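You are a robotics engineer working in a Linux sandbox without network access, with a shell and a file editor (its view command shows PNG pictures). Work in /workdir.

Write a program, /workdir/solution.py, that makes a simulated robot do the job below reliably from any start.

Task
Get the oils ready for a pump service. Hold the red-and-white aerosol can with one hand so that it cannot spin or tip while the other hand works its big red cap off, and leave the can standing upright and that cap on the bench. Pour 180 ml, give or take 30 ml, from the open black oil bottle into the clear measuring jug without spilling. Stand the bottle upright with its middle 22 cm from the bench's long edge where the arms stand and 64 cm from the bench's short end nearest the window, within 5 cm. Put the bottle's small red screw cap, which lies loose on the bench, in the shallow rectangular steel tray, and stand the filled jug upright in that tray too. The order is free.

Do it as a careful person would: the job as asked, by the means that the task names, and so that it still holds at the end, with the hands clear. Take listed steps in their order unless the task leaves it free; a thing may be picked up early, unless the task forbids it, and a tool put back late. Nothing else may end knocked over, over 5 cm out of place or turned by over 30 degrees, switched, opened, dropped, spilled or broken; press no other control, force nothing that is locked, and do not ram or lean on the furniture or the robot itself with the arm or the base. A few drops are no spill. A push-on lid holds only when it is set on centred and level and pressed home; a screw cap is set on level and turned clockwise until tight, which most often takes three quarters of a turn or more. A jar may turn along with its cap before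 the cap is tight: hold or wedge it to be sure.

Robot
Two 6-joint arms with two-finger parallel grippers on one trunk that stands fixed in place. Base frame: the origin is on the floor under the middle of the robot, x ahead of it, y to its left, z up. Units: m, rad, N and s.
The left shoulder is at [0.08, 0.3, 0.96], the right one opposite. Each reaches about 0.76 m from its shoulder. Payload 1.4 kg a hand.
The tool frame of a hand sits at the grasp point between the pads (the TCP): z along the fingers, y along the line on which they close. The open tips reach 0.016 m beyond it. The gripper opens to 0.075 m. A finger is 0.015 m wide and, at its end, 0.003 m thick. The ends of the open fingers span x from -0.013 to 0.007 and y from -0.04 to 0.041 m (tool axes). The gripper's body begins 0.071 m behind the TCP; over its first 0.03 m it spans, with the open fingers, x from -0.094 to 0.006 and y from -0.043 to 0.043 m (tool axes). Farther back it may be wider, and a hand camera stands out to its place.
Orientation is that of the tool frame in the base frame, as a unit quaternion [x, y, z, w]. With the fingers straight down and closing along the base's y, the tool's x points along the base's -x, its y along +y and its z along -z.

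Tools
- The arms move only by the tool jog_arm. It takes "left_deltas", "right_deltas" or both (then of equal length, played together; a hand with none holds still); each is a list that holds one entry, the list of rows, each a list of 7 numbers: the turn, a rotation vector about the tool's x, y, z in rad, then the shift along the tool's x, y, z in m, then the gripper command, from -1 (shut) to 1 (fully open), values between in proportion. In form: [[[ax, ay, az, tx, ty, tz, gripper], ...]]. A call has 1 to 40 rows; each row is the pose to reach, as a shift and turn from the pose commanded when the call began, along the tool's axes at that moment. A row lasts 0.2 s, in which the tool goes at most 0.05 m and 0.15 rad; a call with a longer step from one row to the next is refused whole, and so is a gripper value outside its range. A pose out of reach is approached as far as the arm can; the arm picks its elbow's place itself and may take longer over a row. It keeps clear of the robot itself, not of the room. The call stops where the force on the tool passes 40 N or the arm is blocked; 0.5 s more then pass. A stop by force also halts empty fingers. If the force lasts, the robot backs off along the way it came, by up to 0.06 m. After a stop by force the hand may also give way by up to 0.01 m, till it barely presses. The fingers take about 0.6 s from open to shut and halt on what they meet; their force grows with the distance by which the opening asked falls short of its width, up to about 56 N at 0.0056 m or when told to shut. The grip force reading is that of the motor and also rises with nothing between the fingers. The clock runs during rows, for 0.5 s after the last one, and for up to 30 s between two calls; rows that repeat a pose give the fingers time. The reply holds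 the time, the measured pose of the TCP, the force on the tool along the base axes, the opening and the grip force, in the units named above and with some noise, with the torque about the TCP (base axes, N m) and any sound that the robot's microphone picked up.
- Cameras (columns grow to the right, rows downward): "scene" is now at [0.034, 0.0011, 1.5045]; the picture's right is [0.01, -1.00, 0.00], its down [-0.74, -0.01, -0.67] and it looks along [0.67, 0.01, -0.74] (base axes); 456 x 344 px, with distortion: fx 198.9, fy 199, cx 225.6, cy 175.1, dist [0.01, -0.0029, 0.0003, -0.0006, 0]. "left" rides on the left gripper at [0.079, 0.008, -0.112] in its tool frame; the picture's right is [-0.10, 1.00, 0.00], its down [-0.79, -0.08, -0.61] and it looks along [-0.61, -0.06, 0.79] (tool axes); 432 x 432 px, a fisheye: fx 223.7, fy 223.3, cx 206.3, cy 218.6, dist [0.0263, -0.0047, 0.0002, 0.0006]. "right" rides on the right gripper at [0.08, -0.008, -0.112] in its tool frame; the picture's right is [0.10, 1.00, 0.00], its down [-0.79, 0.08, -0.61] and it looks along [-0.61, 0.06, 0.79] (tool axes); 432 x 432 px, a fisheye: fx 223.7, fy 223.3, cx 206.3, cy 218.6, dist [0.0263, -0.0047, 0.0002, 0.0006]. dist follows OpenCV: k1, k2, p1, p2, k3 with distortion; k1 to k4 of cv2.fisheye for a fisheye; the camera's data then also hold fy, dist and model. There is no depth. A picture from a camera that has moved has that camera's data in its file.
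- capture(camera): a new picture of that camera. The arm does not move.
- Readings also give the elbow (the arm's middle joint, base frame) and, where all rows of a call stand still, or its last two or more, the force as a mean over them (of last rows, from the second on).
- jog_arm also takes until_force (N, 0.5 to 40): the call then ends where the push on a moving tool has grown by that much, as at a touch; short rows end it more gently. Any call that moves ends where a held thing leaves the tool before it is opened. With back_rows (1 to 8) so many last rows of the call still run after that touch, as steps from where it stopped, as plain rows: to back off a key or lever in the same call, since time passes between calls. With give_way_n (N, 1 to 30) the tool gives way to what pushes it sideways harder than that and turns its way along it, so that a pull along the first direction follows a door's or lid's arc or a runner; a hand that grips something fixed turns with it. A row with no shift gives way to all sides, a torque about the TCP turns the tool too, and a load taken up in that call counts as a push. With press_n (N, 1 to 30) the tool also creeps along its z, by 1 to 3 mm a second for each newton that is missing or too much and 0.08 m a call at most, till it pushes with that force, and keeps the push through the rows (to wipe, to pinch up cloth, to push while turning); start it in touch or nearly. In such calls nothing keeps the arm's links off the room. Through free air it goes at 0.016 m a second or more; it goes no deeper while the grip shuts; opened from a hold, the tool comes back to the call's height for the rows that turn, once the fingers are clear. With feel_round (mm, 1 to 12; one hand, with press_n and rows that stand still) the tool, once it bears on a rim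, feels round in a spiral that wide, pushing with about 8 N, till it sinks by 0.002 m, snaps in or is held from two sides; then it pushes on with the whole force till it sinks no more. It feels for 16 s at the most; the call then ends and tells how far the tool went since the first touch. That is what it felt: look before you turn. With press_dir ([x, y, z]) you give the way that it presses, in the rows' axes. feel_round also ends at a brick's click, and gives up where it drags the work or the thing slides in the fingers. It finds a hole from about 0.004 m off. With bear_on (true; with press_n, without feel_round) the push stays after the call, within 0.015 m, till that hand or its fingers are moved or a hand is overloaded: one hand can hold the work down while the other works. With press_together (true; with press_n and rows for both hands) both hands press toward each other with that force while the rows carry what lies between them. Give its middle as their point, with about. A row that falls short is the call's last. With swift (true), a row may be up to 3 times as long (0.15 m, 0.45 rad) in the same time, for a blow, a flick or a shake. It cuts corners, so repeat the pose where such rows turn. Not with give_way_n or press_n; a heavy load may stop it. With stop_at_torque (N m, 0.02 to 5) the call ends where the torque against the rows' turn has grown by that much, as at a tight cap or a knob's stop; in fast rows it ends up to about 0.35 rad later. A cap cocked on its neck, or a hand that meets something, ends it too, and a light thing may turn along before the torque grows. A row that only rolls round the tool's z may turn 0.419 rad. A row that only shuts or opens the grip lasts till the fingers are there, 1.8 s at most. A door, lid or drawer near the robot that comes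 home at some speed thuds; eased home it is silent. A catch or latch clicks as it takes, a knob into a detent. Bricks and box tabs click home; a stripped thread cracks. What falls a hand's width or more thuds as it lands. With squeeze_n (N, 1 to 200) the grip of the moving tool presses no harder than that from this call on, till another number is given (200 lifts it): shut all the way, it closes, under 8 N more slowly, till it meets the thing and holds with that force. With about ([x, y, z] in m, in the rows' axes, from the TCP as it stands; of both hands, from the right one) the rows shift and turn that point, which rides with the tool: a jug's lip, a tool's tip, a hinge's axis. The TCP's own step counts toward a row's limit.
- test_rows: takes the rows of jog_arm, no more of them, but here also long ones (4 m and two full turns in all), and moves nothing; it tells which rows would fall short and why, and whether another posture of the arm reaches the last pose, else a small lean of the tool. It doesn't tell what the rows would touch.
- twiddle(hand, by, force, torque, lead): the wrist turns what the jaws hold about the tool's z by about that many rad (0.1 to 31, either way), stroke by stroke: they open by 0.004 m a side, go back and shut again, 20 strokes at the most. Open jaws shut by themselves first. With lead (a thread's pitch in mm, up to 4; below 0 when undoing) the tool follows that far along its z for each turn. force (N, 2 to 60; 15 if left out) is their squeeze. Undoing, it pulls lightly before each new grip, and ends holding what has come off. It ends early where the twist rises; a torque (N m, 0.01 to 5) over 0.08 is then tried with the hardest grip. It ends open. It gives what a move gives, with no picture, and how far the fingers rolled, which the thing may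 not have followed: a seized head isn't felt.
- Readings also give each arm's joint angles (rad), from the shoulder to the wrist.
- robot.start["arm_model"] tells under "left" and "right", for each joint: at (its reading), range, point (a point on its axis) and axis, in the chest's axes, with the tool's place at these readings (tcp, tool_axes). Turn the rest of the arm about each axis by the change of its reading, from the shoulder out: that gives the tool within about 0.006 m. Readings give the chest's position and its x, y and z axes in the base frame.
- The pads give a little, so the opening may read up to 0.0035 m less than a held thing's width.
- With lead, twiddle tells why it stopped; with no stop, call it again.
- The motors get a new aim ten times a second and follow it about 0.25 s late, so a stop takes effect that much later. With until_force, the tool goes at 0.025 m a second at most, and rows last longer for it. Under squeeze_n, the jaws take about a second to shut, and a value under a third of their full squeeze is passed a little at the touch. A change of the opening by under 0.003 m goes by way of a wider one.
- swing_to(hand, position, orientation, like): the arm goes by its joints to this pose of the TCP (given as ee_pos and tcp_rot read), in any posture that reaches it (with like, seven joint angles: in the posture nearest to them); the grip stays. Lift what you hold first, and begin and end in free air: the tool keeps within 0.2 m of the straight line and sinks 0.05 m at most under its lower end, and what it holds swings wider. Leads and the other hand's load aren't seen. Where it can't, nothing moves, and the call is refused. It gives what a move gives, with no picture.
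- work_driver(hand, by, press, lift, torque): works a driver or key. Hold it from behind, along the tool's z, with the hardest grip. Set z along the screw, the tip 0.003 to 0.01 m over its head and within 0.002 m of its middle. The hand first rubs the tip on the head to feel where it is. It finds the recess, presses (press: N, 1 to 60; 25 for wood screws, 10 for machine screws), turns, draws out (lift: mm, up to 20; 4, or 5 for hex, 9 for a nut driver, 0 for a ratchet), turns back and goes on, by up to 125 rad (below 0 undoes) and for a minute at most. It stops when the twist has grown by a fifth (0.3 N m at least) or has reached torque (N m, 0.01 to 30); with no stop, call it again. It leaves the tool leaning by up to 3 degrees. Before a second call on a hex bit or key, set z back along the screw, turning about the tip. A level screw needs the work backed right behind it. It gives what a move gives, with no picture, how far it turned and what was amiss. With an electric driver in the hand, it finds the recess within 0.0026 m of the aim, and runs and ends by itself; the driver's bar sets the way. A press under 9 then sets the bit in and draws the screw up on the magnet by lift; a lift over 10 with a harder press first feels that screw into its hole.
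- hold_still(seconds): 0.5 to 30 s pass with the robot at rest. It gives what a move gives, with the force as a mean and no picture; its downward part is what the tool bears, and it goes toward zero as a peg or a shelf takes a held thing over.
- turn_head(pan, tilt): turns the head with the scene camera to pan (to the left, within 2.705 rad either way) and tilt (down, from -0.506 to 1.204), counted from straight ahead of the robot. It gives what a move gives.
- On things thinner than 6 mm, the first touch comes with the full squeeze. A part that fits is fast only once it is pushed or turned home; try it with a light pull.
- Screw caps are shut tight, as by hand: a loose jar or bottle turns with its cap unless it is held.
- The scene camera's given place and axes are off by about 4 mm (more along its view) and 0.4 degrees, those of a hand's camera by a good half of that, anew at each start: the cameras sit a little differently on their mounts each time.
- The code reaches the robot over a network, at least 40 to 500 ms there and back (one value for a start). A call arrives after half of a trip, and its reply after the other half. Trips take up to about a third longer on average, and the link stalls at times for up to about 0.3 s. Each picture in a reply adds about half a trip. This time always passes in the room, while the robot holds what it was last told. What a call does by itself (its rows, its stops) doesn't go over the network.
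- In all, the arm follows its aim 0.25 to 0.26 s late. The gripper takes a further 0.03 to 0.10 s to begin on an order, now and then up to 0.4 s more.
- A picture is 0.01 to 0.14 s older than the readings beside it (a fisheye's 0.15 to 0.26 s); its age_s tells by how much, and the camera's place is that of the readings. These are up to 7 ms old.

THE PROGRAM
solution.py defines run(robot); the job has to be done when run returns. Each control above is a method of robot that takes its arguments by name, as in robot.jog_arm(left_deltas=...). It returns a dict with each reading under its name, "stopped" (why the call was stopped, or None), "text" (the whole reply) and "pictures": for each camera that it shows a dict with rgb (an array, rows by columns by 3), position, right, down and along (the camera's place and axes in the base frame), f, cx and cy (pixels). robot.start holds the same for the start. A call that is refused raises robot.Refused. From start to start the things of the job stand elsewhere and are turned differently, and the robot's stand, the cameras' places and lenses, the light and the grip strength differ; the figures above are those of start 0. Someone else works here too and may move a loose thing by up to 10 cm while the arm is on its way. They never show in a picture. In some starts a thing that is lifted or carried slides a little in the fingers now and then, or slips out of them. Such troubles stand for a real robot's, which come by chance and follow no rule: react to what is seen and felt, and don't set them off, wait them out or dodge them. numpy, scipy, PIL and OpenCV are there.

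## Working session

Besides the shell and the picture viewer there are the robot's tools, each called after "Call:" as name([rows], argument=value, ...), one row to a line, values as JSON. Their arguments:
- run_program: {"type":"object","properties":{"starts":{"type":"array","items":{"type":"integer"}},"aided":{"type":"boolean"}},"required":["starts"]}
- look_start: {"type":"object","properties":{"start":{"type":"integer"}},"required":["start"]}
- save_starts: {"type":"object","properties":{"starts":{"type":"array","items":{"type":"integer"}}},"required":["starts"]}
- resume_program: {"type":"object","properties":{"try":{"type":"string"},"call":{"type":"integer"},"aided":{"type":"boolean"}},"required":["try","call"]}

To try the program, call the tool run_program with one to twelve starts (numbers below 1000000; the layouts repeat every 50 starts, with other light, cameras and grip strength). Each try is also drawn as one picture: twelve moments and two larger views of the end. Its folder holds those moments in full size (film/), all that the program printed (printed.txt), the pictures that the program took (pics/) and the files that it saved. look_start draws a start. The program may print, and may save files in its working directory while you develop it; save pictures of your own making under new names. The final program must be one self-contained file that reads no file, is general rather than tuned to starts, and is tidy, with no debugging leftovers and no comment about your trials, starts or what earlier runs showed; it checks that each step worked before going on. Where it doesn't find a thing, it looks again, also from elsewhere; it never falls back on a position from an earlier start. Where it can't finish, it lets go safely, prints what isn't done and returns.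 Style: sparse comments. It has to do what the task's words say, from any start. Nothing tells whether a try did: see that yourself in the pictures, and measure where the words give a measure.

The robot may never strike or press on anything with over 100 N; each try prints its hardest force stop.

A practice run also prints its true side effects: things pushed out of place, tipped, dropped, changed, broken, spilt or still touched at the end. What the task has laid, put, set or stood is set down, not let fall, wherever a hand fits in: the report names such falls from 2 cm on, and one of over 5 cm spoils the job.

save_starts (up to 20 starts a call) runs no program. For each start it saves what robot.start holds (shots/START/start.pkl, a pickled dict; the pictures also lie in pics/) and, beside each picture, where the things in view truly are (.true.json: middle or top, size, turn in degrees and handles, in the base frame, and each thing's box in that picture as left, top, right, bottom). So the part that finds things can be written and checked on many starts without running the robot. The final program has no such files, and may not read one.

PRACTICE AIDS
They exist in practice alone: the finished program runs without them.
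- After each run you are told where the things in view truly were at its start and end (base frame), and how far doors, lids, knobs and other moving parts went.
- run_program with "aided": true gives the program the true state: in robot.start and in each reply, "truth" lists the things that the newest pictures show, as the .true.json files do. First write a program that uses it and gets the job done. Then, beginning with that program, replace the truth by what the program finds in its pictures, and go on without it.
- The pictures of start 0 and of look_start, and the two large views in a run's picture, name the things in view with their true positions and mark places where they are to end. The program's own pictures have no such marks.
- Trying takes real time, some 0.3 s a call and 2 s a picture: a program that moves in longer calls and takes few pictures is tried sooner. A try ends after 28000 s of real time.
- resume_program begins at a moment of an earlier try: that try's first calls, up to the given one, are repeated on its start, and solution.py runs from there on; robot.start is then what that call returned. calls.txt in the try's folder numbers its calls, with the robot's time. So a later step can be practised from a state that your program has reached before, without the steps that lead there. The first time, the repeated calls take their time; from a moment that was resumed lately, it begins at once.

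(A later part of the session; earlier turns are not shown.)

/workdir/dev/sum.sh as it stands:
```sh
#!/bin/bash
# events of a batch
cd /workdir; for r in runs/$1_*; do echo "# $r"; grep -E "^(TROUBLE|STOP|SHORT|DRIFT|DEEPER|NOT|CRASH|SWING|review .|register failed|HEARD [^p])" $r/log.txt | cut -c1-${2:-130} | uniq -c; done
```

Call:
run_program(starts=[4,36,3,6,7,8,10,11,14,15,17,18], aided=true)

```text
start 4: the program ran to its end; ended at 780 s after 393 calls; force stops 0; side effects: none; picture: runs/032_start4/film.png
truly, at the start (base frame, m): penetrating oil can middle [0.583, -0.255, 0.861], turned 109.0 degrees; motor oil bottle middle [0.599, -0.114, 0.891], turned 0.0 degrees; measuring jug middle [0.504, 0.027, 0.852], turned 5.0 degrees; front strip of the bench top [0.515, -0.14, 0.78], turned -90.0 degrees; lid middle [0.5, -0.08, 0.791], turned -90.0 degrees; steel parts tray middle [0.474, 0.222, 0.791], turned -170.0 degrees; steel parts tray top [0.474, 0.222, 0.782], turned -170.0 degrees; lid middle [0.583, -0.255, 0.933], turned 109.0 degrees; 24 mm spanner middle [0.68, -0.472, 0.787], turned -88.0 degrees; clutch rotor middle [0.625, 0.575, 0.84], turned to -0.0 degrees (shut 0.0, open 360.0); short T-spanner middle [0.744, 0.41, 0.786], turned 18.0 degrees; primer bulb middle [0.595, 0.638, 0.873], slid to -0.0 (shut 0.0, open 0.006); stripped engine middle [0.651, 0.597, 0.844], turned -90.0 degrees; choke lever middle [0.637, 0.671, 0.893], turned to 0.0 degrees (shut 0.0, open 60.0)
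truly, at the end (base frame, m): penetrating oil can middle [0.555, -0.268, 0.861], turned 109.0 degrees; motor oil bottle middle [0.621, -0.204, 0.891], turned -31.0 degrees; measuring jug middle [0.461, 0.221, 0.854], turned -10.0 degrees; front strip of the bench top [0.515, -0.14, 0.78], turned -90.0 degrees; lid middle [0.527, 0.232, 0.792], turned -165.0 degrees; steel parts tray middle [0.474, 0.222, 0.791], turned -170.0 degrees; steel parts tray top [0.474, 0.222, 0.782], turned -170.0 degrees
truly, parts that move: clutch rotor turns from 0 (shut) to 360 (open) degrees: -0 at the start, -0 to -0 on the way, -0 at the end; primer bulb slides from 0 (shut) to 6 (open) mm: -0 at the start, -0 to -0 on the way, -0 at the end; choke lever turns from 0 (shut) to 60 (open) degrees: 0 at the start, 0 to 0 on the way, 0 at the end; clutch drum turns from 0 (shut) to 360 (open) degrees: 0 at the start, 0 to 0 on the way, 0 at the end; clutch rotor turns from 0 (shut) to 360 (open) degrees: -0 at the start, -0 to -0 on the way, -0 at the end; clutch rotor turns from 0 (shut) to 360 (open) degrees: 0 at the start, 0 to 0 on the way, 0 at the end
The jug holds about 175 ml.

start 36: the program ran to its end; ended at 617 s after 348 calls; force stops 0; side effects: none; picture: runs/032_start36/film.png
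truly, at the start (base frame, m): penetrating oil can middle [0.525, -0.289, 0.861], turned 76.0 degrees; motor oil bottle middle [0.589, -0.121, 0.891], turned 179.0 degrees; measuring jug middle [0.661, 0.078, 0.852], turned -89.0 degrees; front strip of the bench top [0.565, -0.09, 0.78], turned -90.0 degrees; lid middle [0.55, -0.03, 0.791], turned -90.0 degrees; steel parts tray middle [0.53, 0.349, 0.791], turned -56.0 degrees; steel parts tray top [0.53, 0.349, 0.782], turned -56.0 degrees; lid middle [0.525, -0.289, 0.933], turned 76.0 degrees; clutch rotor middle [0.675, 0.625, 0.84], turned to -0.0 degrees (shut 0.0, open 360.0); short T-spanner middle [0.794, 0.46, 0.786], turned 18.0 degrees
truly, at the end (base frame, m): penetrating oil can middle [0.517, -0.289, 0.861], turned 77.0 degrees; motor oil bottle middle [0.658, -0.173, 0.891], turned 150.0 degrees; measuring jug middle [0.563, 0.308, 0.854], turned -68.0 degrees; front strip of the bench top [0.565, -0.09, 0.78], turned -90.0 degrees; lid middle [0.503, 0.398, 0.792], turned -76.0 degrees; steel parts tray middle [0.53, 0.349, 0.791], turned -56.0 degrees; steel parts tray top [0.53, 0.349, 0.782], turned -56.0 degrees
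truly, parts that move: clutch rotor turns from 0 (shut) to 360 (open) degrees: -0 at the start, -0 to -0 on the way, -0 at the end; primer bulb slides from 0 (shut) to 6 (open) mm: -0 at the start, -0 to -0 on the way, -0 at the end; choke lever turns from 0 (shut) to 60 (open) degrees: 0 at the start, 0 to 0 on the way, 0 at the end; clutch drum turns from 0 (shut) to 360 (open) degrees: 0 at the start, 0 to 0 on the way, 0 at the end
The jug holds about 180 ml.

start 3: the program ran to its end; ended at 754 s after 415 calls; force stops 0; side effects: none; picture: runs/032_start3/film.png
truly, at the start (base frame, m): penetrating oil can middle [0.48, -0.274, 0.861], turned -121.0 degrees; motor oil bottle middle [0.507, -0.13, 0.891], turned -120.0 degrees; measuring jug middle [0.52, 0.065, 0.852], turned -90.0 degrees; front strip of the bench top [0.465, -0.09, 0.78], turned -90.0 degrees; lid middle [0.45, -0.03, 0.791], turned -90.0 degrees; steel parts tray middle [0.428, 0.279, 0.791], turned -143.0 degrees; steel parts tray top [0.428, 0.279, 0.782], turned -143.0 degrees; lid middle [0.48, -0.274, 0.933], turned -121.0 degrees; short T-spanner middle [0.694, 0.46, 0.786], turned 18.0 degrees; 24 mm spanner middle [0.63, -0.422, 0.787], turned -88.0 degrees; clutch rotor middle [0.575, 0.625, 0.84], turned to -0.0 degrees (shut 0.0, open 360.0); stripped engine middle [0.601, 0.647, 0.844], turned -90.0 degrees; primer bulb middle [0.545, 0.688, 0.873], slid to -0.0 (shut 0.0, open 0.006); loose clutch middle [0.796, 0.271, 0.785], turned -90.0 degrees
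truly, at the end (base frame, m): penetrating oil can middle [0.481, -0.275, 0.861], turned -123.0 degrees; motor oil bottle middle [0.557, -0.173, 0.891], turned 151.0 degrees; measuring jug middle [0.452, 0.307, 0.854], turned 48.0 degrees; front strip of the bench top [0.465, -0.09, 0.78], turned -90.0 degrees; lid middle [0.373, 0.241, 0.792], turned -63.0 degrees; steel parts tray middle [0.428, 0.279, 0.791], turned -143.0 degrees; steel parts tray top [0.428, 0.279, 0.782], turned -143.0 degrees; primer bulb middle [0.545, 0.688, 0.873], slid to -0.0 (shut 0.0, open 0.006)
truly, parts that move: clutch rotor turns from 0 (shut) to 360 (open) degrees: -0 at the start, -0 to -0 on the way, -0 at the end; primer bulb slides from 0 (shut) to 6 (open) mm: -0 at the start, -0 to -0 on the way, -0 at the end; choke lever turns from 0 (shut) to 60 (open) degrees: 0 at the start, 0 to 0 on the way, 0 at the end; clutch drum turns from 0 (shut) to 360 (open) degrees: 0 at the start, 0 to 0 on the way, 0 at the end
The jug holds about 182 ml.

start 6: the program ran to its end; ended at 751 s after 443 calls; force stops 0; side effects: none; picture: runs/032_start6/film.png
truly, at the start (base frame, m): penetrating oil can middle [0.418, -0.169, 0.861], turned -169.0 degrees; motor oil bottle middle [0.668, -0.159, 0.891], turned 16.0 degrees; measuring jug middle [0.491, 0.11, 0.852], turned 21.0 degrees; front strip of the bench top [0.515, -0.09, 0.78], turned -90.0 degrees; lid middle [0.5, -0.03, 0.791], turned -90.0 degrees; steel parts tray middle [0.486, 0.305, 0.791], turned 7.0 degrees; steel parts tray top [0.486, 0.305, 0.782], turned 7.0 degrees; lid middle [0.418, -0.169, 0.933], turned -169.0 degrees; 24 mm spanner middle [0.68, -0.422, 0.787], turned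 -88.0 degrees; short T-spanner middle [0.744, 0.46, 0.786], turned 18.0 degrees; clutch rotor middle [0.625, 0.625, 0.84], turned to -0.0 degrees (shut 0.0, open 360.0); stripped engine middle [0.651, 0.647, 0.844], turned -90.0 degrees; primer bulb middle [0.595, 0.688, 0.873], slid to -0.0 (shut 0.0, open 0.006)
truly, at the end (base frame, m): penetrating oil can middle [0.438, -0.181, 0.861], turned -170.0 degrees; motor oil bottle middle [0.605, -0.191, 0.891], turned 54.0 degrees; measuring jug middle [0.526, 0.317, 0.854], turned 44.0 degrees; front strip of the bench top [0.515, -0.09, 0.78], turned -90.0 degrees; lid middle [0.432, 0.295, 0.792], turned -91.0 degrees; steel parts tray middle [0.486, 0.305, 0.791], turned 7.0 degrees; steel parts tray top [0.486, 0.305, 0.782], turned 7.0 degrees
truly, parts that move: clutch rotor turns from 0 (shut) to 360 (open) degrees: -0 at the start, -0 to -0 on the way, -0 at the end; primer bulb slides from 0 (shut) to 6 (open) mm: -0 at the start, -0 to -0 on the way, -0 at the end; clutch drum turns from 0 (shut) to 360 (open) degrees: 0 at the start, 0 to 0 on the way, 0 at the end; choke lever turns from 0 (shut) to 60 (open) degrees: 0 at the start, 0 to 0 on the way, 0 at the end; clutch rotor turns from 0 (shut) to 360 (open) degrees: -0 at the start, -0 to -0 on the way, -0 at the end; clutch rotor turns from 0 (shut) to 360 (open) degrees: 0 at the start, 0 to 0 on the way, 0 at the end
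The jug holds about 175 ml.

start 7: the program ran to its end; ended at 683 s after 392 calls; force stops 0; side effects: none; picture: runs/032_start7/film.png
truly, at the start (base frame, m): penetrating oil can middle [0.425, -0.192, 0.861], turned -115.0 degrees; motor oil bottle middle [0.596, -0.131, 0.891], turned 177.0 degrees; measuring jug middle [0.536, 0.056, 0.852], turned 98.0 degrees; front strip of the bench top [0.465, -0.14, 0.78], turned -90.0 degrees; lid middle [0.45, -0.08, 0.791], turned -90.0 degrees; steel parts tray middle [0.456, 0.278, 0.791], turned 114.0 degrees; steel parts tray top [0.456, 0.278, 0.782], turned 114.0 degrees; lid middle [0.425, -0.192, 0.933], turned -115.0 degrees; 24 mm spanner middle [0.63, -0.472, 0.787], turned -88.0 degrees; short T-spanner middle [0.694, 0.41, 0.786], turned 18.0 degrees; clutch rotor middle [0.575, 0.575, 0.84], turned to -0.0 degrees (shut 0.0, open 360.0); stripped engine middle [0.601, 0.597, 0.844], turned -90.0 degrees; primer bulb middle [0.545, 0.638, 0.873], slid to -0.0 (shut 0.0, open 0.006); choke lever middle [0.587, 0.671, 0.893], turned to 0.0 degrees (shut 0.0, open 60.0); loose clutch middle [0.796, 0.221, 0.785], turned -90.0 degrees
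truly, at the end (base frame, m): penetrating oil can middle [0.42, -0.194, 0.861], turned -117.0 degrees; motor oil bottle middle [0.561, -0.227, 0.891], turned -126.0 degrees; measuring jug middle [0.463, 0.262, 0.854], turned 132.0 degrees; front strip of the bench top [0.465, -0.14, 0.78], turned -90.0 degrees; lid middle [0.427, 0.337, 0.792], turned -82.0 degrees; steel parts tray middle [0.456, 0.278, 0.791], turned 114.0 degrees; steel parts tray top [0.456, 0.278, 0.782], turned 114.0 degrees; primer bulb middle [0.545, 0.638, 0.873], slid to -0.0 (shut 0.0, open 0.006); choke lever middle [0.587, 0.671, 0.893], turned to 0.0 degrees (shut 0.0, open 60.0); clutch rotor middle [0.575, 0.575, 0.84], turned to -0.0 degrees (shut 0.0, open 360.0)
truly, parts that move: clutch rotor turns from 0 (shut) to 360 (open) degrees: -0 at the start, -0 to -0 on the way, -0 at the end; primer bulb slides from 0 (shut) to 6 (open) mm: -0 at the start, -0 to -0 on the way, -0 at the end; choke lever turns from 0 (shut) to 60 (open) degrees: 0 at the start, 0 to 0 on the way, 0 at the end; clutch drum turns from 0 (shut) to 360 (open) degrees: 0 at the start, 0 to 0 on the way, 0 at the end; clutch rotor turns from 0 (shut) to 360 (open) degrees: -0 at the start, -0 to -0 on the way, -0 at the end; clutch rotor turns from 0 (shut) to 360 (open) degrees: 0 at the start, 0 to 0 on the way, 0 at the end
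The jug holds about 182 ml.

start 8: the program ran to its end; ended at 672 s after 365 calls; force stops 0; side effects: none; picture: runs/032_start8/film.png
truly, at the start (base frame, m): penetrating oil can middle [0.435, -0.209, 0.861], turned 46.0 degrees; motor oil bottle middle [0.575, -0.173, 0.891], turned -131.0 degrees; measuring jug middle [0.52, 0.015, 0.852], turned -90.0 degrees; front strip of the bench top [0.465, -0.14, 0.78], turned -90.0 degrees; lid middle [0.45, -0.08, 0.791], turned -90.0 degrees; steel parts tray middle [0.457, 0.228, 0.791], turned 13.0 degrees; steel parts tray top [0.457, 0.228, 0.782], turned 13.0 degrees; lid middle [0.435, -0.209, 0.933], turned 46.0 degrees; short T-spanner middle [0.694, 0.41, 0.786], turned 18.0 degrees; clutch rotor middle [0.575, 0.575, 0.84], turned to -0.0 degrees (shut 0.0, open 360.0); stripped engine middle [0.601, 0.597, 0.844], turned -90.0 degrees; primer bulb middle [0.545, 0.638, 0.873], slid to -0.0 (shut 0.0, open 0.006); 24 mm spanner middle [0.63, -0.472, 0.787], turned -88.0 degrees; choke lever middle [0.587, 0.671, 0.893], turned to 0.0 degrees (shut 0.0, open 60.0); loose clutch middle [0.796, 0.221, 0.785], turned -90.0 degrees
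truly, at the end (base frame, m): penetrating oil can middle [0.432, -0.211, 0.861], turned 46.0 degrees; motor oil bottle middle [0.569, -0.235, 0.891], turned -113.0 degrees; measuring jug middle [0.49, 0.236, 0.854], turned 10.0 degrees; front strip of the bench top [0.465, -0.14, 0.78], turned -90.0 degrees; lid middle [0.394, 0.214, 0.792], turned -83.0 degrees; steel parts tray middle [0.457, 0.228, 0.791], turned 13.0 degrees; steel parts tray top [0.457, 0.228, 0.782], turned 13.0 degrees; primer bulb middle [0.545, 0.638, 0.873], slid to -0.0 (shut 0.0, open 0.006); choke lever middle [0.587, 0.671, 0.893], turned to 0.0 degrees (shut 0.0, open 60.0)
truly, parts that move: clutch rotor turns from 0 (shut) to 360 (open) degrees: -0 at the start, -0 to -0 on the way, -0 at the end; primer bulb slides from 0 (shut) to 6 (open) mm: -0 at the start, -0 to -0 on the way, -0 at the end; choke lever turns from 0 (shut) to 60 (open) degrees: 0 at the start, 0 to 0 on the way, 0 at the end; clutch drum turns from 0 (shut) to 360 (open) degrees: 0 at the start, 0 to 0 on the way, 0 at the end; clutch rotor turns from 0 (shut) to 360 (open) degrees: -0 at the start, -0 to -0 on the way, -0 at the end; clutch rotor turns from 0 (shut) to 360 (open) degrees: 0 at the start, 0 to 0 on the way, 0 at the end
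The jug holds about 182 ml.

start 10: the program ran to its end; ended at 622 s after 381 calls; force stops 0; side effects: none; picture: runs/032_start10/film.png
truly, at the start (base frame, m): penetrating oil can middle [0.506, -0.21, 0.861], turned -101.0 degrees; motor oil bottle middle [0.619, -0.15, 0.891], turned -57.0 degrees; measuring jug middle [0.557, 0.076, 0.852], turned 94.0 degrees; front strip of the bench top [0.465, -0.09, 0.78], turned -90.0 degrees; lid middle [0.45, -0.03, 0.791], turned -90.0 degrees; steel parts tray middle [0.526, 0.278, 0.791], turned 180.0 degrees; steel parts tray top [0.526, 0.278, 0.782], turned 180.0 degrees; lid middle [0.506, -0.21, 0.933], turned -101.0 degrees; short T-spanner middle [0.694, 0.46, 0.786], turned 18.0 degrees; 24 mm spanner middle [0.63, -0.422, 0.787], turned -88.0 degrees; clutch rotor middle [0.575, 0.625, 0.84], turned to -0.0 degrees (shut 0.0, open 360.0); stripped engine middle [0.601, 0.647, 0.844], turned -90.0 degrees; loose clutch middle [0.796, 0.271, 0.785], turned -90.0 degrees; primer bulb middle [0.545, 0.688, 0.873], slid to -0.0 (shut 0.0, open 0.006)
truly, at the end (base frame, m): penetrating oil can middle [0.475, -0.229, 0.861], turned -103.0 degrees; motor oil bottle middle [0.548, -0.159, 0.891], turned -42.0 degrees; measuring jug middle [0.489, 0.278, 0.854], turned 174.0 degrees; front strip of the bench top [0.465, -0.09, 0.78], turned -90.0 degrees; lid middle [0.58, 0.277, 0.792], turned -120.0 degrees; steel parts tray middle [0.526, 0.278, 0.791], turned 180.0 degrees; steel parts tray top [0.526, 0.278, 0.782], turned 180.0 degrees; primer bulb middle [0.545, 0.688, 0.873], slid to -0.0 (shut 0.0, open 0.006)
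truly, parts that move: clutch rotor turns from 0 (shut) to 360 (open) degrees: -0 at the start, -0 to -0 on the way, 0 at the end; primer bulb slides from 0 (shut) to 6 (open) mm: -0 at the start, -0 to -0 on the way, -0 at the end; clutch drum turns from 0 (shut) to 360 (open) degrees: 0 at the start, 0 to 0 on the way, 0 at the end; choke lever turns from 0 (shut) to 60 (open) degrees: 0 at the start, 0 to 0 on the way, 0 at the end; clutch rotor turns from 0 (shut) to 360 (open) degrees: -0 at the start, -0 to -0 on the way, -0 at the end; clutch rotor turns from 0 (shut) to 360 (open) degrees: 0 at the start, 0 to 0 on the way, 0 at the end
The jug holds about 179 ml.

start 11: the program ran to its end; ended at 614 s after 343 calls; force stops 0; side effects: none; picture: runs/032_start11/film.png
truly, at the start (base frame, m): penetrating oil can middle [0.464, -0.374, 0.861], turned -81.0 degrees; motor oil bottle middle [0.522, -0.195, 0.891], turned 4.0 degrees; measuring jug middle [0.645, 0.054, 0.852], turned -2.0 degrees; front strip of the bench top [0.515, -0.14, 0.78], turned -90.0 degrees; lid middle [0.5, -0.08, 0.791], turned -90.0 degrees; steel parts tray middle [0.484, 0.304, 0.791], turned -33.0 degrees; steel parts tray top [0.484, 0.304, 0.782], turned -33.0 degrees; lid middle [0.464, -0.374, 0.933], turned -81.0 degrees; clutch rotor middle [0.625, 0.575, 0.84], turned to -0.0 degrees (shut 0.0, open 360.0); short T-spanner middle [0.744, 0.41, 0.786], turned 18.0 degrees; primer bulb middle [0.595, 0.638, 0.873], slid to -0.0 (shut 0.0, open 0.006); stripped engine middle [0.651, 0.597, 0.844], turned -90.0 degrees; 24 mm spanner middle [0.68, -0.472, 0.787], turned -88.0 degrees; choke lever middle [0.637, 0.671, 0.893], turned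 to 0.0 degrees (shut 0.0, open 60.0)
truly, at the end (base frame, m): penetrating oil can middle [0.459, -0.371, 0.861], turned -81.0 degrees; motor oil bottle middle [0.607, -0.223, 0.891], turned 3.0 degrees; measuring jug middle [0.476, 0.326, 0.854], turned 59.0 degrees; front strip of the bench top [0.515, -0.14, 0.78], turned -90.0 degrees; lid middle [0.535, 0.271, 0.792], turned -59.0 degrees; steel parts tray middle [0.484, 0.304, 0.791], turned -33.0 degrees; steel parts tray top [0.484, 0.304, 0.782], turned -33.0 degrees
truly, parts that move: clutch rotor turns from 0 (shut) to 360 (open) degrees: -0 at the start, -0 to -0 on the way, -0 at the end; primer bulb slides from 0 (shut) to 6 (open) mm: -0 at the start, -0 to -0 on the way, -0 at the end; choke lever turns from 0 (shut) to 60 (open) degrees: 0 at the start, 0 to 0 on the way, 0 at the end; clutch drum turns from 0 (shut) to 360 (open) degrees: 0 at the start, 0 to 0 on the way, 0 at the end; clutch rotor turns from 0 (shut) to 360 (open) degrees: -0 at the start, -0 to -0 on the way, -0 at the end; clutch rotor turns from 0 (shut) to 360 (open) degrees: 0 at the start, 0 to 0 on the way, 0 at the end
The jug holds about 179 ml.

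start 14: the program ran to its end; ended at 556 s after 340 calls; force stops 2, the hardest at 40 N; side effects: oil bottle is still touched; picture: runs/032_start14/film.png
truly, at the start (base frame, m): penetrating oil can middle [0.401, -0.24, 0.861], turned -20.0 degrees; motor oil bottle middle [0.599, 0.003, 0.891], turned 58.0 degrees; measuring jug middle [0.422, 0.153, 0.852], turned 28.0 degrees; front strip of the bench top [0.465, -0.04, 0.78], turned -90.0 degrees; lid middle [0.45, 0.02, 0.791], turned -90.0 degrees; steel parts tray middle [0.587, 0.339, 0.791], turned 5.0 degrees; steel parts tray top [0.587, 0.339, 0.782], turned 5.0 degrees; lid middle [0.401, -0.24, 0.933], turned -20.0 degrees; 24 mm spanner middle [0.63, -0.372, 0.787], turned -88.0 degrees; short T-spanner middle [0.694, 0.51, 0.786], turned 18.0 degrees; green screwdriver middle [0.905, -0.314, 0.941], turned -58.0 degrees; loose clutch middle [0.796, 0.321, 0.785], turned -90.0 degrees; clutch rotor middle [0.575, 0.675, 0.84], turned to -0.0 degrees (shut 0.0, open 360.0); long T-spanner middle [0.852, -0.014, 0.796], turned 16.0 degrees; 4.5 mm T-handle hex key middle [0.816, -0.032, 0.785], turned -80.0 degrees; small screwdriver middle [0.745, 0.049, 0.786], turned 162.0 degrees
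truly, at the end (base frame, m): penetrating oil can middle [0.403, -0.238, 0.861], turned -23.0 degrees; motor oil bottle middle [0.429, -0.419, 0.898], turned 49.0 degrees; measuring jug middle [0.422, 0.153, 0.852], turned 28.0 degrees; front strip of the bench top [0.465, -0.04, 0.78], turned -90.0 degrees; lid middle [0.525, 0.334, 0.792], turned -96.0 degrees; steel parts tray middle [0.587, 0.339, 0.791], turned 5.0 degrees; steel parts tray top [0.587, 0.339, 0.782], turned 5.0 degrees; lid middle [0.555, -0.332, 0.803], turned -171.0 degrees; 24 mm spanner middle [0.63, -0.372, 0.787], turned -88.0 degrees
truly, parts that move: clutch rotor turns from 0 (shut) to 360 (open) degrees: -0 at the start, -0 to -0 on the way, -0 at the end; primer bulb slides from 0 (shut) to 6 (open) mm: -0 at the start, -0 to -0 on the way, -0 at the end; clutch rotor turns from 0 (shut) to 360 (open) degrees: -0 at the start, -0 to -0 on the way, -0 at the end; clutch drum turns from 0 (shut) to 360 (open) degrees: 0 at the start, 0 to 0 on the way, 0 at the end; clutch rotor turns from 0 (shut) to 360 (open) degrees: 0 at the start, 0 to 0 on the way, 0 at the end
Not done: pouring the oil.
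Not done: standing the bottle in its place.
Not done: standing the jug in the tray.
The jug holds about 0 ml.

start 15: the program ran to its end; ended at 394 s after 227 calls; force stops 0; side effects: none; picture: runs/032_start15/film.png
truly, at the start (base frame, m): penetrating oil can middle [0.413, -0.198, 0.861], turned 113.0 degrees; motor oil bottle middle [0.584, -0.075, 0.891], turned -53.0 degrees; measuring jug middle [0.576, 0.108, 0.852], turned 118.0 degrees; front strip of the bench top [0.465, -0.04, 0.78], turned -90.0 degrees; lid middle [0.45, 0.02, 0.791], turned -90.0 degrees; steel parts tray middle [0.422, 0.355, 0.791], turned 49.0 degrees; steel parts tray top [0.422, 0.355, 0.782], turned 49.0 degrees; lid middle [0.413, -0.198, 0.933], turned 113.0 degrees; 24 mm spanner middle [0.63, -0.372, 0.787], turned -88.0 degrees; short T-spanner middle [0.694, 0.51, 0.786], turned 18.0 degrees; loose clutch middle [0.796, 0.321, 0.785], turned -90.0 degrees; clutch rotor middle [0.575, 0.675, 0.84], turned to -0.0 degrees (shut 0.0, open 360.0); stripped engine middle [0.601, 0.697, 0.844], turned -90.0 degrees
truly, at the end (base frame, m): penetrating oil can middle [0.409, -0.201, 0.861], turned 114.0 degrees; motor oil bottle middle [0.584, -0.075, 0.891], turned -53.0 degrees; measuring jug middle [0.576, 0.108, 0.852], turned 118.0 degrees; front strip of the bench top [0.465, -0.04, 0.78], turned -90.0 degrees; lid middle [0.468, 0.394, 0.792], turned -37.0 degrees; steel parts tray middle [0.422, 0.355, 0.791], turned 49.0 degrees; steel parts tray top [0.422, 0.355, 0.782], turned 49.0 degrees
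truly, parts that move: clutch rotor turns from 0 (shut) to 360 (open) degrees: -0 at the start, -0 to -0 on the way, -0 at the end; primer bulb slides from 0 (shut) to 6 (open) mm: -0 at the start, -0 to -0 on the way, -0 at the end; clutch rotor turns from 0 (shut) to 360 (open) degrees: -0 at the start, -0 to -0 on the way, -0 at the end; clutch drum turns from 0 (shut) to 360 (open) degrees: 0 at the start, 0 to 0 on the way, 0 at the end; clutch rotor turns from 0 (shut) to 360 (open) degrees: 0 at the start, 0 to 0 on the way, 0 at the end; choke lever turns from 0 (shut) to 60 (open) degrees: 0 at the start, 0 to 0 on the way, 0 at the end
Not done: pouring the oil.
Not done: standing the bottle in its place.
Not done: standing the jug in the tray.
The jug holds about 0 ml.

start 17: the program ran to its end; ended at 638 s after 399 calls; force stops 0; side effects: none; picture: runs/032_start17/film.png
truly, at the start (base frame, m): penetrating oil can middle [0.414, -0.262, 0.861], turned -134.0 degrees; motor oil bottle middle [0.554, -0.172, 0.891], turned 159.0 degrees; measuring jug middle [0.596, 0.017, 0.852], turned -85.0 degrees; front strip of the bench top [0.465, -0.14, 0.78], turned -90.0 degrees; lid middle [0.45, -0.08, 0.791], turned -90.0 degrees; steel parts tray middle [0.47, 0.272, 0.791], turned -131.0 degrees; steel parts tray top [0.47, 0.272, 0.782], turned -131.0 degrees; lid middle [0.414, -0.262, 0.933], turned -134.0 degrees; 24 mm spanner middle [0.63, -0.472, 0.787], turned -88.0 degrees; short T-spanner middle [0.694, 0.41, 0.786], turned 18.0 degrees; clutch rotor middle [0.575, 0.575, 0.84], turned to -0.0 degrees (shut 0.0, open 360.0); stripped engine middle [0.601, 0.597, 0.844], turned -90.0 degrees; primer bulb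 middle [0.545, 0.638, 0.873], slid to -0.0 (shut 0.0, open 0.006); long T-spanner middle [0.852, -0.114, 0.796], turned 16.0 degrees; small screwdriver middle [0.745, -0.051, 0.786], turned 162.0 degrees; 4.5 mm T-handle hex key middle [0.816, -0.132, 0.785], turned -80.0 degrees
truly, at the end (base frame, m): penetrating oil can middle [0.412, -0.264, 0.861], turned -132.0 degrees; motor oil bottle middle [0.562, -0.225, 0.891], turned -107.0 degrees; measuring jug middle [0.467, 0.253, 0.854], turned 15.0 degrees; front strip of the bench top [0.465, -0.14, 0.78], turned -90.0 degrees; lid middle [0.507, 0.315, 0.792], turned -14.0 degrees; steel parts tray middle [0.47, 0.272, 0.791], turned -131.0 degrees; steel parts tray top [0.47, 0.272, 0.782], turned -131.0 degrees; primer bulb middle [0.545, 0.638, 0.873], slid to -0.0 (shut 0.0, open 0.006); choke lever middle [0.587, 0.671, 0.893], turned to 0.0 degrees (shut 0.0, open 60.0)
truly, parts that move: clutch rotor turns from 0 (shut) to 360 (open) degrees: -0 at the start, -0 to -0 on the way, -0 at the end; primer bulb slides from 0 (shut) to 6 (open) mm: -0 at the start, -0 to -0 on the way, -0 at the end; choke lever turns from 0 (shut) to 60 (open) degrees: 0 at the start, 0 to 0 on the way, 0 at the end; clutch rotor turns from 0 (shut) to 360 (open) degrees: -0 at the start, -0 to -0 on the way, -0 at the end; clutch drum turns from 0 (shut) to 360 (open) degrees: 0 at the start, 0 to 0 on the way, 0 at the end; clutch rotor turns from 0 (shut) to 360 (open) degrees: 0 at the start, 0 to 0 on the way, 0 at the end
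The jug holds about 184 ml.

start 18: the program ran to its end; ended at 742 s after 384 calls; force stops 0; side effects: none; picture: runs/032_start18/film.png
truly, at the start (base frame, m): penetrating oil can middle [0.372, -0.219, 0.861], turned 93.0 degrees; motor oil bottle middle [0.483, -0.174, 0.891], turned -111.0 degrees; measuring jug middle [0.573, 0.083, 0.852], turned -13.0 degrees; front strip of the bench top [0.465, -0.09, 0.78], turned -90.0 degrees; lid middle [0.45, -0.03, 0.791], turned -90.0 degrees; steel parts tray middle [0.487, 0.362, 0.791], turned -114.0 degrees; steel parts tray top [0.487, 0.362, 0.782], turned -114.0 degrees; lid middle [0.372, -0.219, 0.933], turned 93.0 degrees; 24 mm spanner middle [0.63, -0.422, 0.787], turned -88.0 degrees; short T-spanner middle [0.694, 0.46, 0.786], turned 18.0 degrees; clutch rotor middle [0.575, 0.625, 0.84], turned to -0.0 degrees (shut 0.0, open 360.0); long T-spanner middle [0.852, -0.064, 0.796], turned 16.0 degrees; green screwdriver middle [0.905, -0.364, 0.941], turned -58.0 degrees; small screwdriver middle [0.745, -0.001, 0.786], turned 162.0 degrees; stripped engine middle [0.601, 0.647, 0.844], turned -90.0 degrees; 4.5 mm T-handle hex key middle [0.816, -0.082, 0.785], turned -80.0 degrees
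truly, at the end (base frame, m): penetrating oil can middle [0.372, -0.222, 0.861], turned 93.0 degrees; motor oil bottle middle [0.56, -0.187, 0.891], turned -119.0 degrees; measuring jug middle [0.497, 0.397, 0.854], turned 77.0 degrees; front strip of the bench top [0.465, -0.09, 0.78], turned -90.0 degrees; lid middle [0.462, 0.304, 0.792], turned 30.0 degrees; steel parts tray middle [0.487, 0.362, 0.791], turned -114.0 degrees; steel parts tray top [0.487, 0.362, 0.782], turned -114.0 degrees; primer bulb middle [0.545, 0.688, 0.873], slid to -0.0 (shut 0.0, open 0.006)
truly, parts that move: clutch rotor turns from 0 (shut) to 360 (open) degrees: -0 at the start, -0 to -0 on the way, -0 at the end; primer bulb slides from 0 (shut) to 6 (open) mm: -0 at the start, -0 to -0 on the way, -0 at the end; clutch rotor turns from 0 (shut) to 360 (open) degrees: -0 at the start, -0 to -0 on the way, -0 at the end; choke lever turns from 0 (shut) to 60 (open) degrees: 0 at the start, 0 to 0 on the way, 0 at the end; clutch rotor turns from 0 (shut) to 360 (open) degrees: 0 at the start, 0 to 0 on the way, 0 at the end; clutch drum turns from 0 (shut) to 360 (open) degrees: 0 at the start, 0 to 0 on the way, 0 at the end
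The jug holds about 173 ml.
```

```bash
cd /workdir; dev/sum.sh 032 150
```

```text
# runs/032_start10
      2 review jug:missing
      1 register failed
# runs/032_start11
      1 register failed
      1 TROUBLE no room to pull the cap on the bench yet (attempt uncap take_can)
# runs/032_start14
      2 review big cap:moved
      1 TROUBLE no room to take the bottle (attempt fill_jug take_bottle pick)
      1 TROUBLE the bottle has slid in the fingers (attempt fill_jug pour check_hold)
      1 DRIFT [-11.0 -4.4 -70.2 -83.6 161.1 16.4]
      1 STOP stopped in row 2 (right hand): the arm was blocked; the commanded pose is now the measured one clock: 499.9
      1 TROUBLE the right arm was stopped: stopped in row 2 (right hand): the arm was blocked; the commanded pose is now the measured one (attempt fill_jug ta
      1 DRIFT [-12.3 -3.4 -71.8 -79.2 184.4 17.0]
      1 STOP stopped in row 2 (right hand): the arm was blocked; the commanded pose is now the measured one clock: 507.6
      1 TROUBLE the right arm was stopped: stopped in row 2 (right hand): the arm was blocked; the commanded pose is now the measured one (attempt fill_jug ta
      1 DRIFT [-14.3 -0.1 -71.8 -78.8 184.5 22.6]
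      1 STOP stopped in row 2 (right hand): the arm was blocked; the commanded pose is now the measured one clock: 515.3
      1 TROUBLE the right arm was stopped: stopped in row 2 (right hand): the arm was blocked; the commanded pose is now the measured one (attempt fill_jug ta
      1 DRIFT [-15.5 4.7 -71.6 -70.1 192.8 35.9]
      1 STOP stopped in row 2 (right hand): the arm was blocked; the commanded pose is now the measured one clock: 523.2
      1 TROUBLE the right arm was stopped: stopped in row 2 (right hand): the arm was blocked; the commanded pose is now the measured one (attempt fill_jug ta
      1 DRIFT [-5.7 -8.1 -71.8 49.7 167.4 -125.1]
      1 STOP stopped in row 2 (right hand): the force on the tool passed its limit at 40 N (the readings are from after the stop); the commanded pose is now t
      1 TROUBLE the right arm was stopped: stopped in row 2 (right hand): the force on the tool passed its limit at 40 N (the readings are from after the stop
      1 DRIFT [-5.3 -13.1 -71.8 50.8 173.3 -148.3]
      1 STOP stopped in row 2 (right hand): the force on the tool passed its limit at 40 N (the readings are from after the stop); the commanded pose is now t
      1 TROUBLE the right arm was stopped: stopped in row 2 (right hand): the force on the tool passed its limit at 40 N (the readings are from after the stop
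# runs/032_start15
      2 review bottle:moved
      1 review jug:missing
      1 NOT FOUND jug
      1 TROUBLE the jug was not found (attempt uncap place bring clear_doubts)
      1 review jug:missing
      1 NOT FOUND jug
      1 TROUBLE the jug was not found (attempt uncap place bring clear_doubts)
      1 review jug:missing
      1 NOT FOUND jug
      1 TROUBLE the jug was not found (attempt uncap place bring clear_doubts)
      1 review jug:missing
      1 NOT FOUND jug
      1 TROUBLE the jug was not found (attempt uncap place bring clear_doubts)
      1 review jug:missing
      1 NOT FOUND jug
      1 TROUBLE the jug was not found (attempt uncap place bring clear_doubts)
      1 review jug:missing
      1 TROUBLE the jug was not found (attempt uncap place bring clear_doubts)
      1 review open can:moved jug:missing
      1 review open can:moved
      1 TROUBLE the jug was not found (attempt place bring clear_doubts)
      2 review bottle:moved
      1 review jug:missing
# runs/032_start17
      2 review bottle:moved
      1 review jug:missing
      1 NOT FOUND jug
      1 TROUBLE the jug was not found (attempt uncap place bring clear_doubts)
      1 review jug:missing
      1 NOT FOUND jug
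      1 TROUBLE the jug was not found (attempt uncap place bring clear_doubts)
      1 review jug:missing
      1 NOT FOUND jug
      1 TROUBLE the jug was not found (attempt uncap place bring clear_doubts)
      1 review jug:missing
      1 NOT FOUND jug
      1 TROUBLE the jug was not found (attempt uncap place bring clear_doubts)
      1 review jug:missing
      1 NOT FOUND jug
      1 TROUBLE the jug was not found (attempt uncap place bring clear_doubts)
      1 review jug:missing
      1 TROUBLE the jug was not found (attempt uncap place bring clear_doubts)
      2 review bottle:moved
      1 register failed
      1 TROUBLE the jug was not found (attempt stow_jug stow clear_doubts)
      1 register failed
# runs/032_start18
      2 register failed
      1 review jug:missing
      1 register failed
      1 review jug:missing
      1 register failed
      1 review jug:missing
      1 register failed
      1 DEEPER
# runs/032_start3
      1 review can:moved
      1 review jug:missing
      1 NOT FOUND jug
      1 TROUBLE the jug was not found (attempt uncap place bring clear_doubts)
      1 review jug:moved
      1 NOT FOUND jug
      1 TROUBLE the jug was not found (attempt uncap place bring clear_doubts)
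      1 review jug:moved
      1 NOT FOUND jug
      1 TROUBLE the jug was not found (attempt uncap place bring clear_doubts)
      1 review jug:missing
      1 NOT FOUND jug
      1 TROUBLE the jug was not found (attempt uncap place bring clear_doubts)
      1 review jug:moved
      1 STOP stopped in row 16 (right hand): the held thing left the tool; the commanded pose is now the measured one clock: 472.2
      1 TROUBLE the right arm was stopped: stopped in row 16 (right hand): the held thing left the tool; the commanded pose is now the measured one (attempt f
      1 review bottle:moved
      1 register failed
# runs/032_start36
      1 register failed
      1 TROUBLE no room to pull the cap on the bench yet (attempt uncap take_can)
      1 DEEPER
      2 review bottle:moved
# runs/032_start4
      1 TROUBLE no room to take the small cap yet (attempt stow_cap)
      1 review small cap:missing
      1 NOT FOUND small cap
      1 review small cap:missing
      2 review big cap:missing
# runs/032_start6
      2 review bottle:moved
# runs/032_start7
      2 review jug:missing
      1 register failed
      1 review jug:missing
      1 NOT FOUND jug
      1 TROUBLE the jug was not found (attempt stow_jug stow clear_doubts)
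# runs/032_start8
```

```bash
cd /workdir; grep -v '   ~' runs/032_start15/log.txt | awk '/^== uncap/{f=1} f' | cut -c1-150 | sed -n 28,125p
```

```text
view 32 scene hover.review (can [-5.7 -6.1 -0.1] tilt 1)
   small cap 0.61/1.00<1 5 1> shift [3.7 -2.2 0.0] trust 0
   tray 0.50/1.00<-6 8 0 1d> shift [-1.9 2.5 0.0] trust 0
   jug 0.39/1.00<0 3 1 2d> shift [-3.5 2.2 0.0] trust 0
review bottle:moved
overlook -0.2 0.27 0.5
view 33 left seen.review (can [-5.9 -6.0 0.2] tilt 1)
   match 0.2829
register [1.7 1.1 -1.4 0.2 0.2 0.0]
   far 0.34/1.00<-0 3 1 1d>
   bottle 0.34/1.00<-0 3 1 1d> shift [-13.9 -14.6 0.0] trust 1
   jug 0.47/0.76<1 -0 1 2d> shift [-3.0 -1.1 0.0] trust 0.5
review bottle:moved
place can 0.02898 [416.1 -120.0 780.0]
view 34 right hover.reseat (can [-6.1 -5.1 0.5] tilt 1)
spot can [0.3 -0.0 0.1 0.1 -0.0] 0.24/0.52 [244.0 217.2 6.5 -30.2 -7.0]
view 35 right hover.review (can [-6.4 -5.2 0.5] tilt 1)
   bottle 0.46/0.79<12 13 1 36d> shift [12.2 9.6 0.0] trust 0
view 36 scene hover.review (can [-6.4 -5.2 0.5] tilt 1)
review
view 37 right present_can.lower (can [-6.4 -6.1 1.9] tilt 0)
view 38 left pull_cap.sight_cap (can [-6.5 -5.9 1.9] tilt 1)
cap seen [-7.9 -10.9 3.3] 0.28/0.65
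view 39 left pull_cap.sight_cap (can [-6.3 -5.7 1.7] tilt 1)
cap seen [-8.6 -10.3 3.4] 0.27/0.65
view 40 left uncap.pull_cap (can [-6.3 -5.7 1.7] tilt 1)
closed big cap 0.0647
HEARD pop
view 41 left uncap.pull_cap (big cap [-1.3 -2.4 -3.0] tilt 0) (open can [-6.6 -5.2 1.5] tilt 1)
place big cap 0.03485 [401.1 95.8 780.0]
view 42 left hover.reseat (big cap [-0.6 -5.1 -2.6] tilt 1) (open can [-6.6 -5.2 1.6] tilt 1)
spot big cap [-3.8 -4.2 -0.4 -0.1 0.2] 0.35/0.64 [339.1 339.9 333.6 -35.1 -37.1]
view 43 left hover.review (big cap [-3.7 -0.3 -2.1] tilt 1) (open can [-6.6 -5.2 1.6] tilt 1)
   bottle 0.53/0.62<10 -2 1 3d> shift [10.3 -5.3 0.0] trust 0
   far 0.35/1.00<7 4 1 2d>
   jug 0.35/1.00<7 4 1 2d> shift [4.7 3.3 0.0] trust 0
view 44 scene hover.review (big cap [-3.7 -0.3 -2.1] tilt 1) (open can [-6.6 -5.2 1.6] tilt 1)
review
view 45 left hover.reseat (big cap [-2.1 0.4 -0.1] tilt 1) (open can [-6.7 -5.2 1.7] tilt 1)
spot big cap [-1.1 -1.2 0.6 -0.2 -0.3] 0.36/0.65 [353.7 354.1 356.1 -35.0 -35.0]
view 46 left hover.review (big cap [-3.0 1.8 -0.7] tilt 1) (open can [-6.7 -5.2 1.7] tilt 1)
   far 0.29/0.79<49 -30 1 2d>
   jug 0.29/0.79<50 -30 1 2d> shift [47.2 -30.2 0.0] trust 0
view 47 scene hover.review (big cap [-3.0 1.8 -0.7] tilt 1) (open can [-6.7 -5.2 1.7] tilt 1)
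   bottle 0.56/1.00<2 3 1 6d> shift [1.8 -0.2 0.0] trust 0
review jug:missing
NOT FOUND jug
TROUBLE the jug was not found (attempt uncap place bring clear_doubts)
== uncap
place big cap 0.03485 [401.1 95.8 780.0]
view 48 left hover.reseat (big cap [-3.0 1.1 -1.0] tilt 1) (open can [-6.6 -5.3 1.6] tilt 1)
spot big cap [0.2 -0.2 0.1 -0.3 0.0] 0.35/0.64 [346.4 347.0 347.7 -35.0 -35.0]
view 49 left hover.review (big cap [-3.2 1.0 -1.1] tilt 1) (open can [-6.6 -5.3 1.6] tilt 1)
   far 0.30/0.81<53 -32 1 2d>
   jug 0.30/0.81<53 -32 1 2d> shift [50.8 -32.5 0.0] trust 0
view 50 scene hover.review (big cap [-3.2 1.0 -1.1] tilt 1) (open can [-6.6 -5.3 1.6] tilt 1)
   bottle 0.56/1.00<1 3 1 2d> shift [1.0 -0.5 0.0] trust 0
review jug:missing
NOT FOUND jug
TROUBLE the jug was not found (attempt uncap place bring clear_doubts)
== uncap
place big cap 0.03485 [401.1 95.8 780.0]
view 51 left hover.reseat (big cap [-2.2 1.7 -1.7] tilt 1) (open can [-6.7 -5.2 1.6] tilt 1)
spot big cap [-0.1 -0.3 -0.4 -0.5 0.0] 0.35/0.64 [344.3 344.2 348.3 -35.0 -35.0]
view 52 left hover.review (big cap [-2.4 1.9 -1.2] tilt 1) (open can [-6.7 -5.2 1.6] tilt 1)
   far 0.29/0.81<56 -34 1 2d>
   jug 0.29/0.81<56 -34 1 2d> shift [53.6 -34.1 0.0] trust 0
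view 53 scene hover.review (big cap [-2.4 1.9 -1.2] tilt 1) (open can [-6.7 -5.2 1.6] tilt 1)
   bottle 0.56/1.00<1 3 1 5d> shift [1.6 -0.4 0.0] trust 0
review jug:missing
NOT FOUND jug
TROUBLE the jug was not found (attempt uncap place bring clear_doubts)
== uncap
place big cap 0.03485 [401.1 95.8 780.0]
view 54 left hover.reseat (big cap [-2.5 1.5 -0.7] tilt 1) (open can [-6.7 -5.2 1.6] tilt 1)
spot big cap [0.4 0.1 -0.1 -0.1 -0.3] 0.35/0.64 [349.2 350.2 352.6 -35.0 -35.0]
view 55 left hover.review (big cap [-2.6 1.1 -0.6] tilt 1) (open can [-6.7 -5.2 1.6] tilt 1)
   far 0.28/0.81<54 -32 1 2d>
   jug 0.28/0.81<54 -32 1 2d> shift [51.8 -32.7 0.0] trust 0
view 56 scene hover.review (big cap [-2.6 1.1 -0.6] tilt 1) (open can [-6.7 -5.2 1.6] tilt 1)
   bottle 0.56/1.00<2 3 1 6d> shift [2.0 -0.5 0.0] trust 0
review jug:missing
NOT FOUND jug
TROUBLE the jug was not found (attempt uncap place bring clear_doubts)
== uncap
place big cap 0.03485 [401.1 95.8 780.0]
view 57 left hover.reseat (big cap [-2.5 1.5 -0.7] tilt 1) (open can [-6.7 -5.2 1.6] tilt 1)
spot big cap [-0.4 0.1 -0.1 0.1 -0.4] 0.35/0.64 [349.0 349.1 351.5 -35.0 -35.0]
view 58 left hover.review (big cap [-2.3 1.8 -0.6] tilt 1) (open can [-6.7 -5.2 1.6] tilt 1)
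   far 0.27/0.81<48 -28 1 2d>
   jug 0.27/0.81<48 -28 1 2d> shift [45.1 -28.3 0.0] trust 0
view 59 scene hover.review (big cap [-2.3 1.8 -0.6] tilt 1) (open can [-6.7 -5.2 1.6] tilt 1)
   bottle 0.56/1.00<1 3 1 6d> shift [1.6 -0.3 0.0] trust 0
review jug:missing
NOT FOUND jug
TROUBLE the jug was not found (attempt uncap place bring clear_doubts)
== uncap
place big cap 0.03485 [401.1 95.8 780.0]
```

```bash
cd /workdir; grep -v '   ~' runs/032_start7/log.txt | awk '/^== stow_jug/{f=1} f' | cut -c1-130 | awk '/set_down/{f=1} f' | grep -E "^view|jug|review|NOT|TROUBLE|register|overlook" | head -50; echo ------; grep -v '   ~' runs/032_start17/log.txt | awk '/^== stow_jug/{f=1} f' | cut -c1-130 | awk '/set_down/{f=1} f' | grep -E "^view|jug|review|NOT|TROUBLE|register|overlook" | head -30
```

```text
view 124 left set_down.lower (jug [-0.3 -3.6 -0.2] tilt 2)
view 125 left place.set_down
overlook 0 0.27 0.8
view 126 left seen.review
register [0.7 -0.2 -2.5 -0.3 -0.1 -0.3]
   jug 0.44/0.97<-1 2 1 10d> shift [2.8 -1.8 0.0] trust 1
review
overlook -1.1 0.27 0.8
view 127 left seen.review
register [2.4 -3.5 1.2 -0.4 0.3 -0.2]
   jug 0.45/0.97<-1 3 1 14d> shift [-0.8 0.3 0.0] trust 1
review
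overlook 0.9 0.27 0.8
view 128 left seen.review
register [2.0 -0.7 0.6 0.3 -0.3 -0.1]
   jug 0.21/0.97<-5 -3 1 7d> shift [-3.3 -6.0 0.0] trust 1
review jug:missing
view 129 scene clear_doubts.locate
candidates jug 0.45/1.00<0 -0 -1 7d> 0.45/1.00<0 -0 -1 7d> 0.45/1.00<0 -0 -1 7d> 0.19/1.00<223 233 -1 7d>
NOT FOUND jug
TROUBLE the jug was not found (attempt stow_jug stow clear_doubts)
overlook 0 0.27 0.8
view 130 right seen.review
register [-0.4 -0.7 1.5 0.0 -0.2 0.0]
review
overlook 0 0.27 0.8
view 131 right seen.review
register [-0.7 -0.3 -0.3 0.1 -0.1 0.2]
review
overlook 0 0.32 0.8
view 132 left seen.review
register [2.4 -1.7 -3.8 -0.4 -0.1 0.2]
   jug 0.52/0.92<-1 0 1 7d> shift [0.4 -2.0 0.0] trust 0.5
review
------
view 135 left set_down.lower (jug [6.8 1.9 1.2] tilt 1)
view 136 left place.set_down
TROUBLE the jug was not found (attempt stow_jug stow clear_doubts)
overlook 0 0.27 0.8
view 137 right seen.review
register [0.4 -0.4 0.4 0.2 -0.2 -0.0]
review
overlook -0.6 0.32 0.8
view 138 left seen.review
register failed
   jug 0.55/0.94<-7 1 1 7d> shift [0.4 1.3 0.0] trust 0
review
overlook 0 0.38 0.8
view 139 left seen.review
register [-0.3 -1.2 1.5 -0.0 -0.1 0.1]
   jug 0.43/0.95<-7 -1 1 7d> shift [1.0 -0.1 0.0] trust 0.5
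review
```

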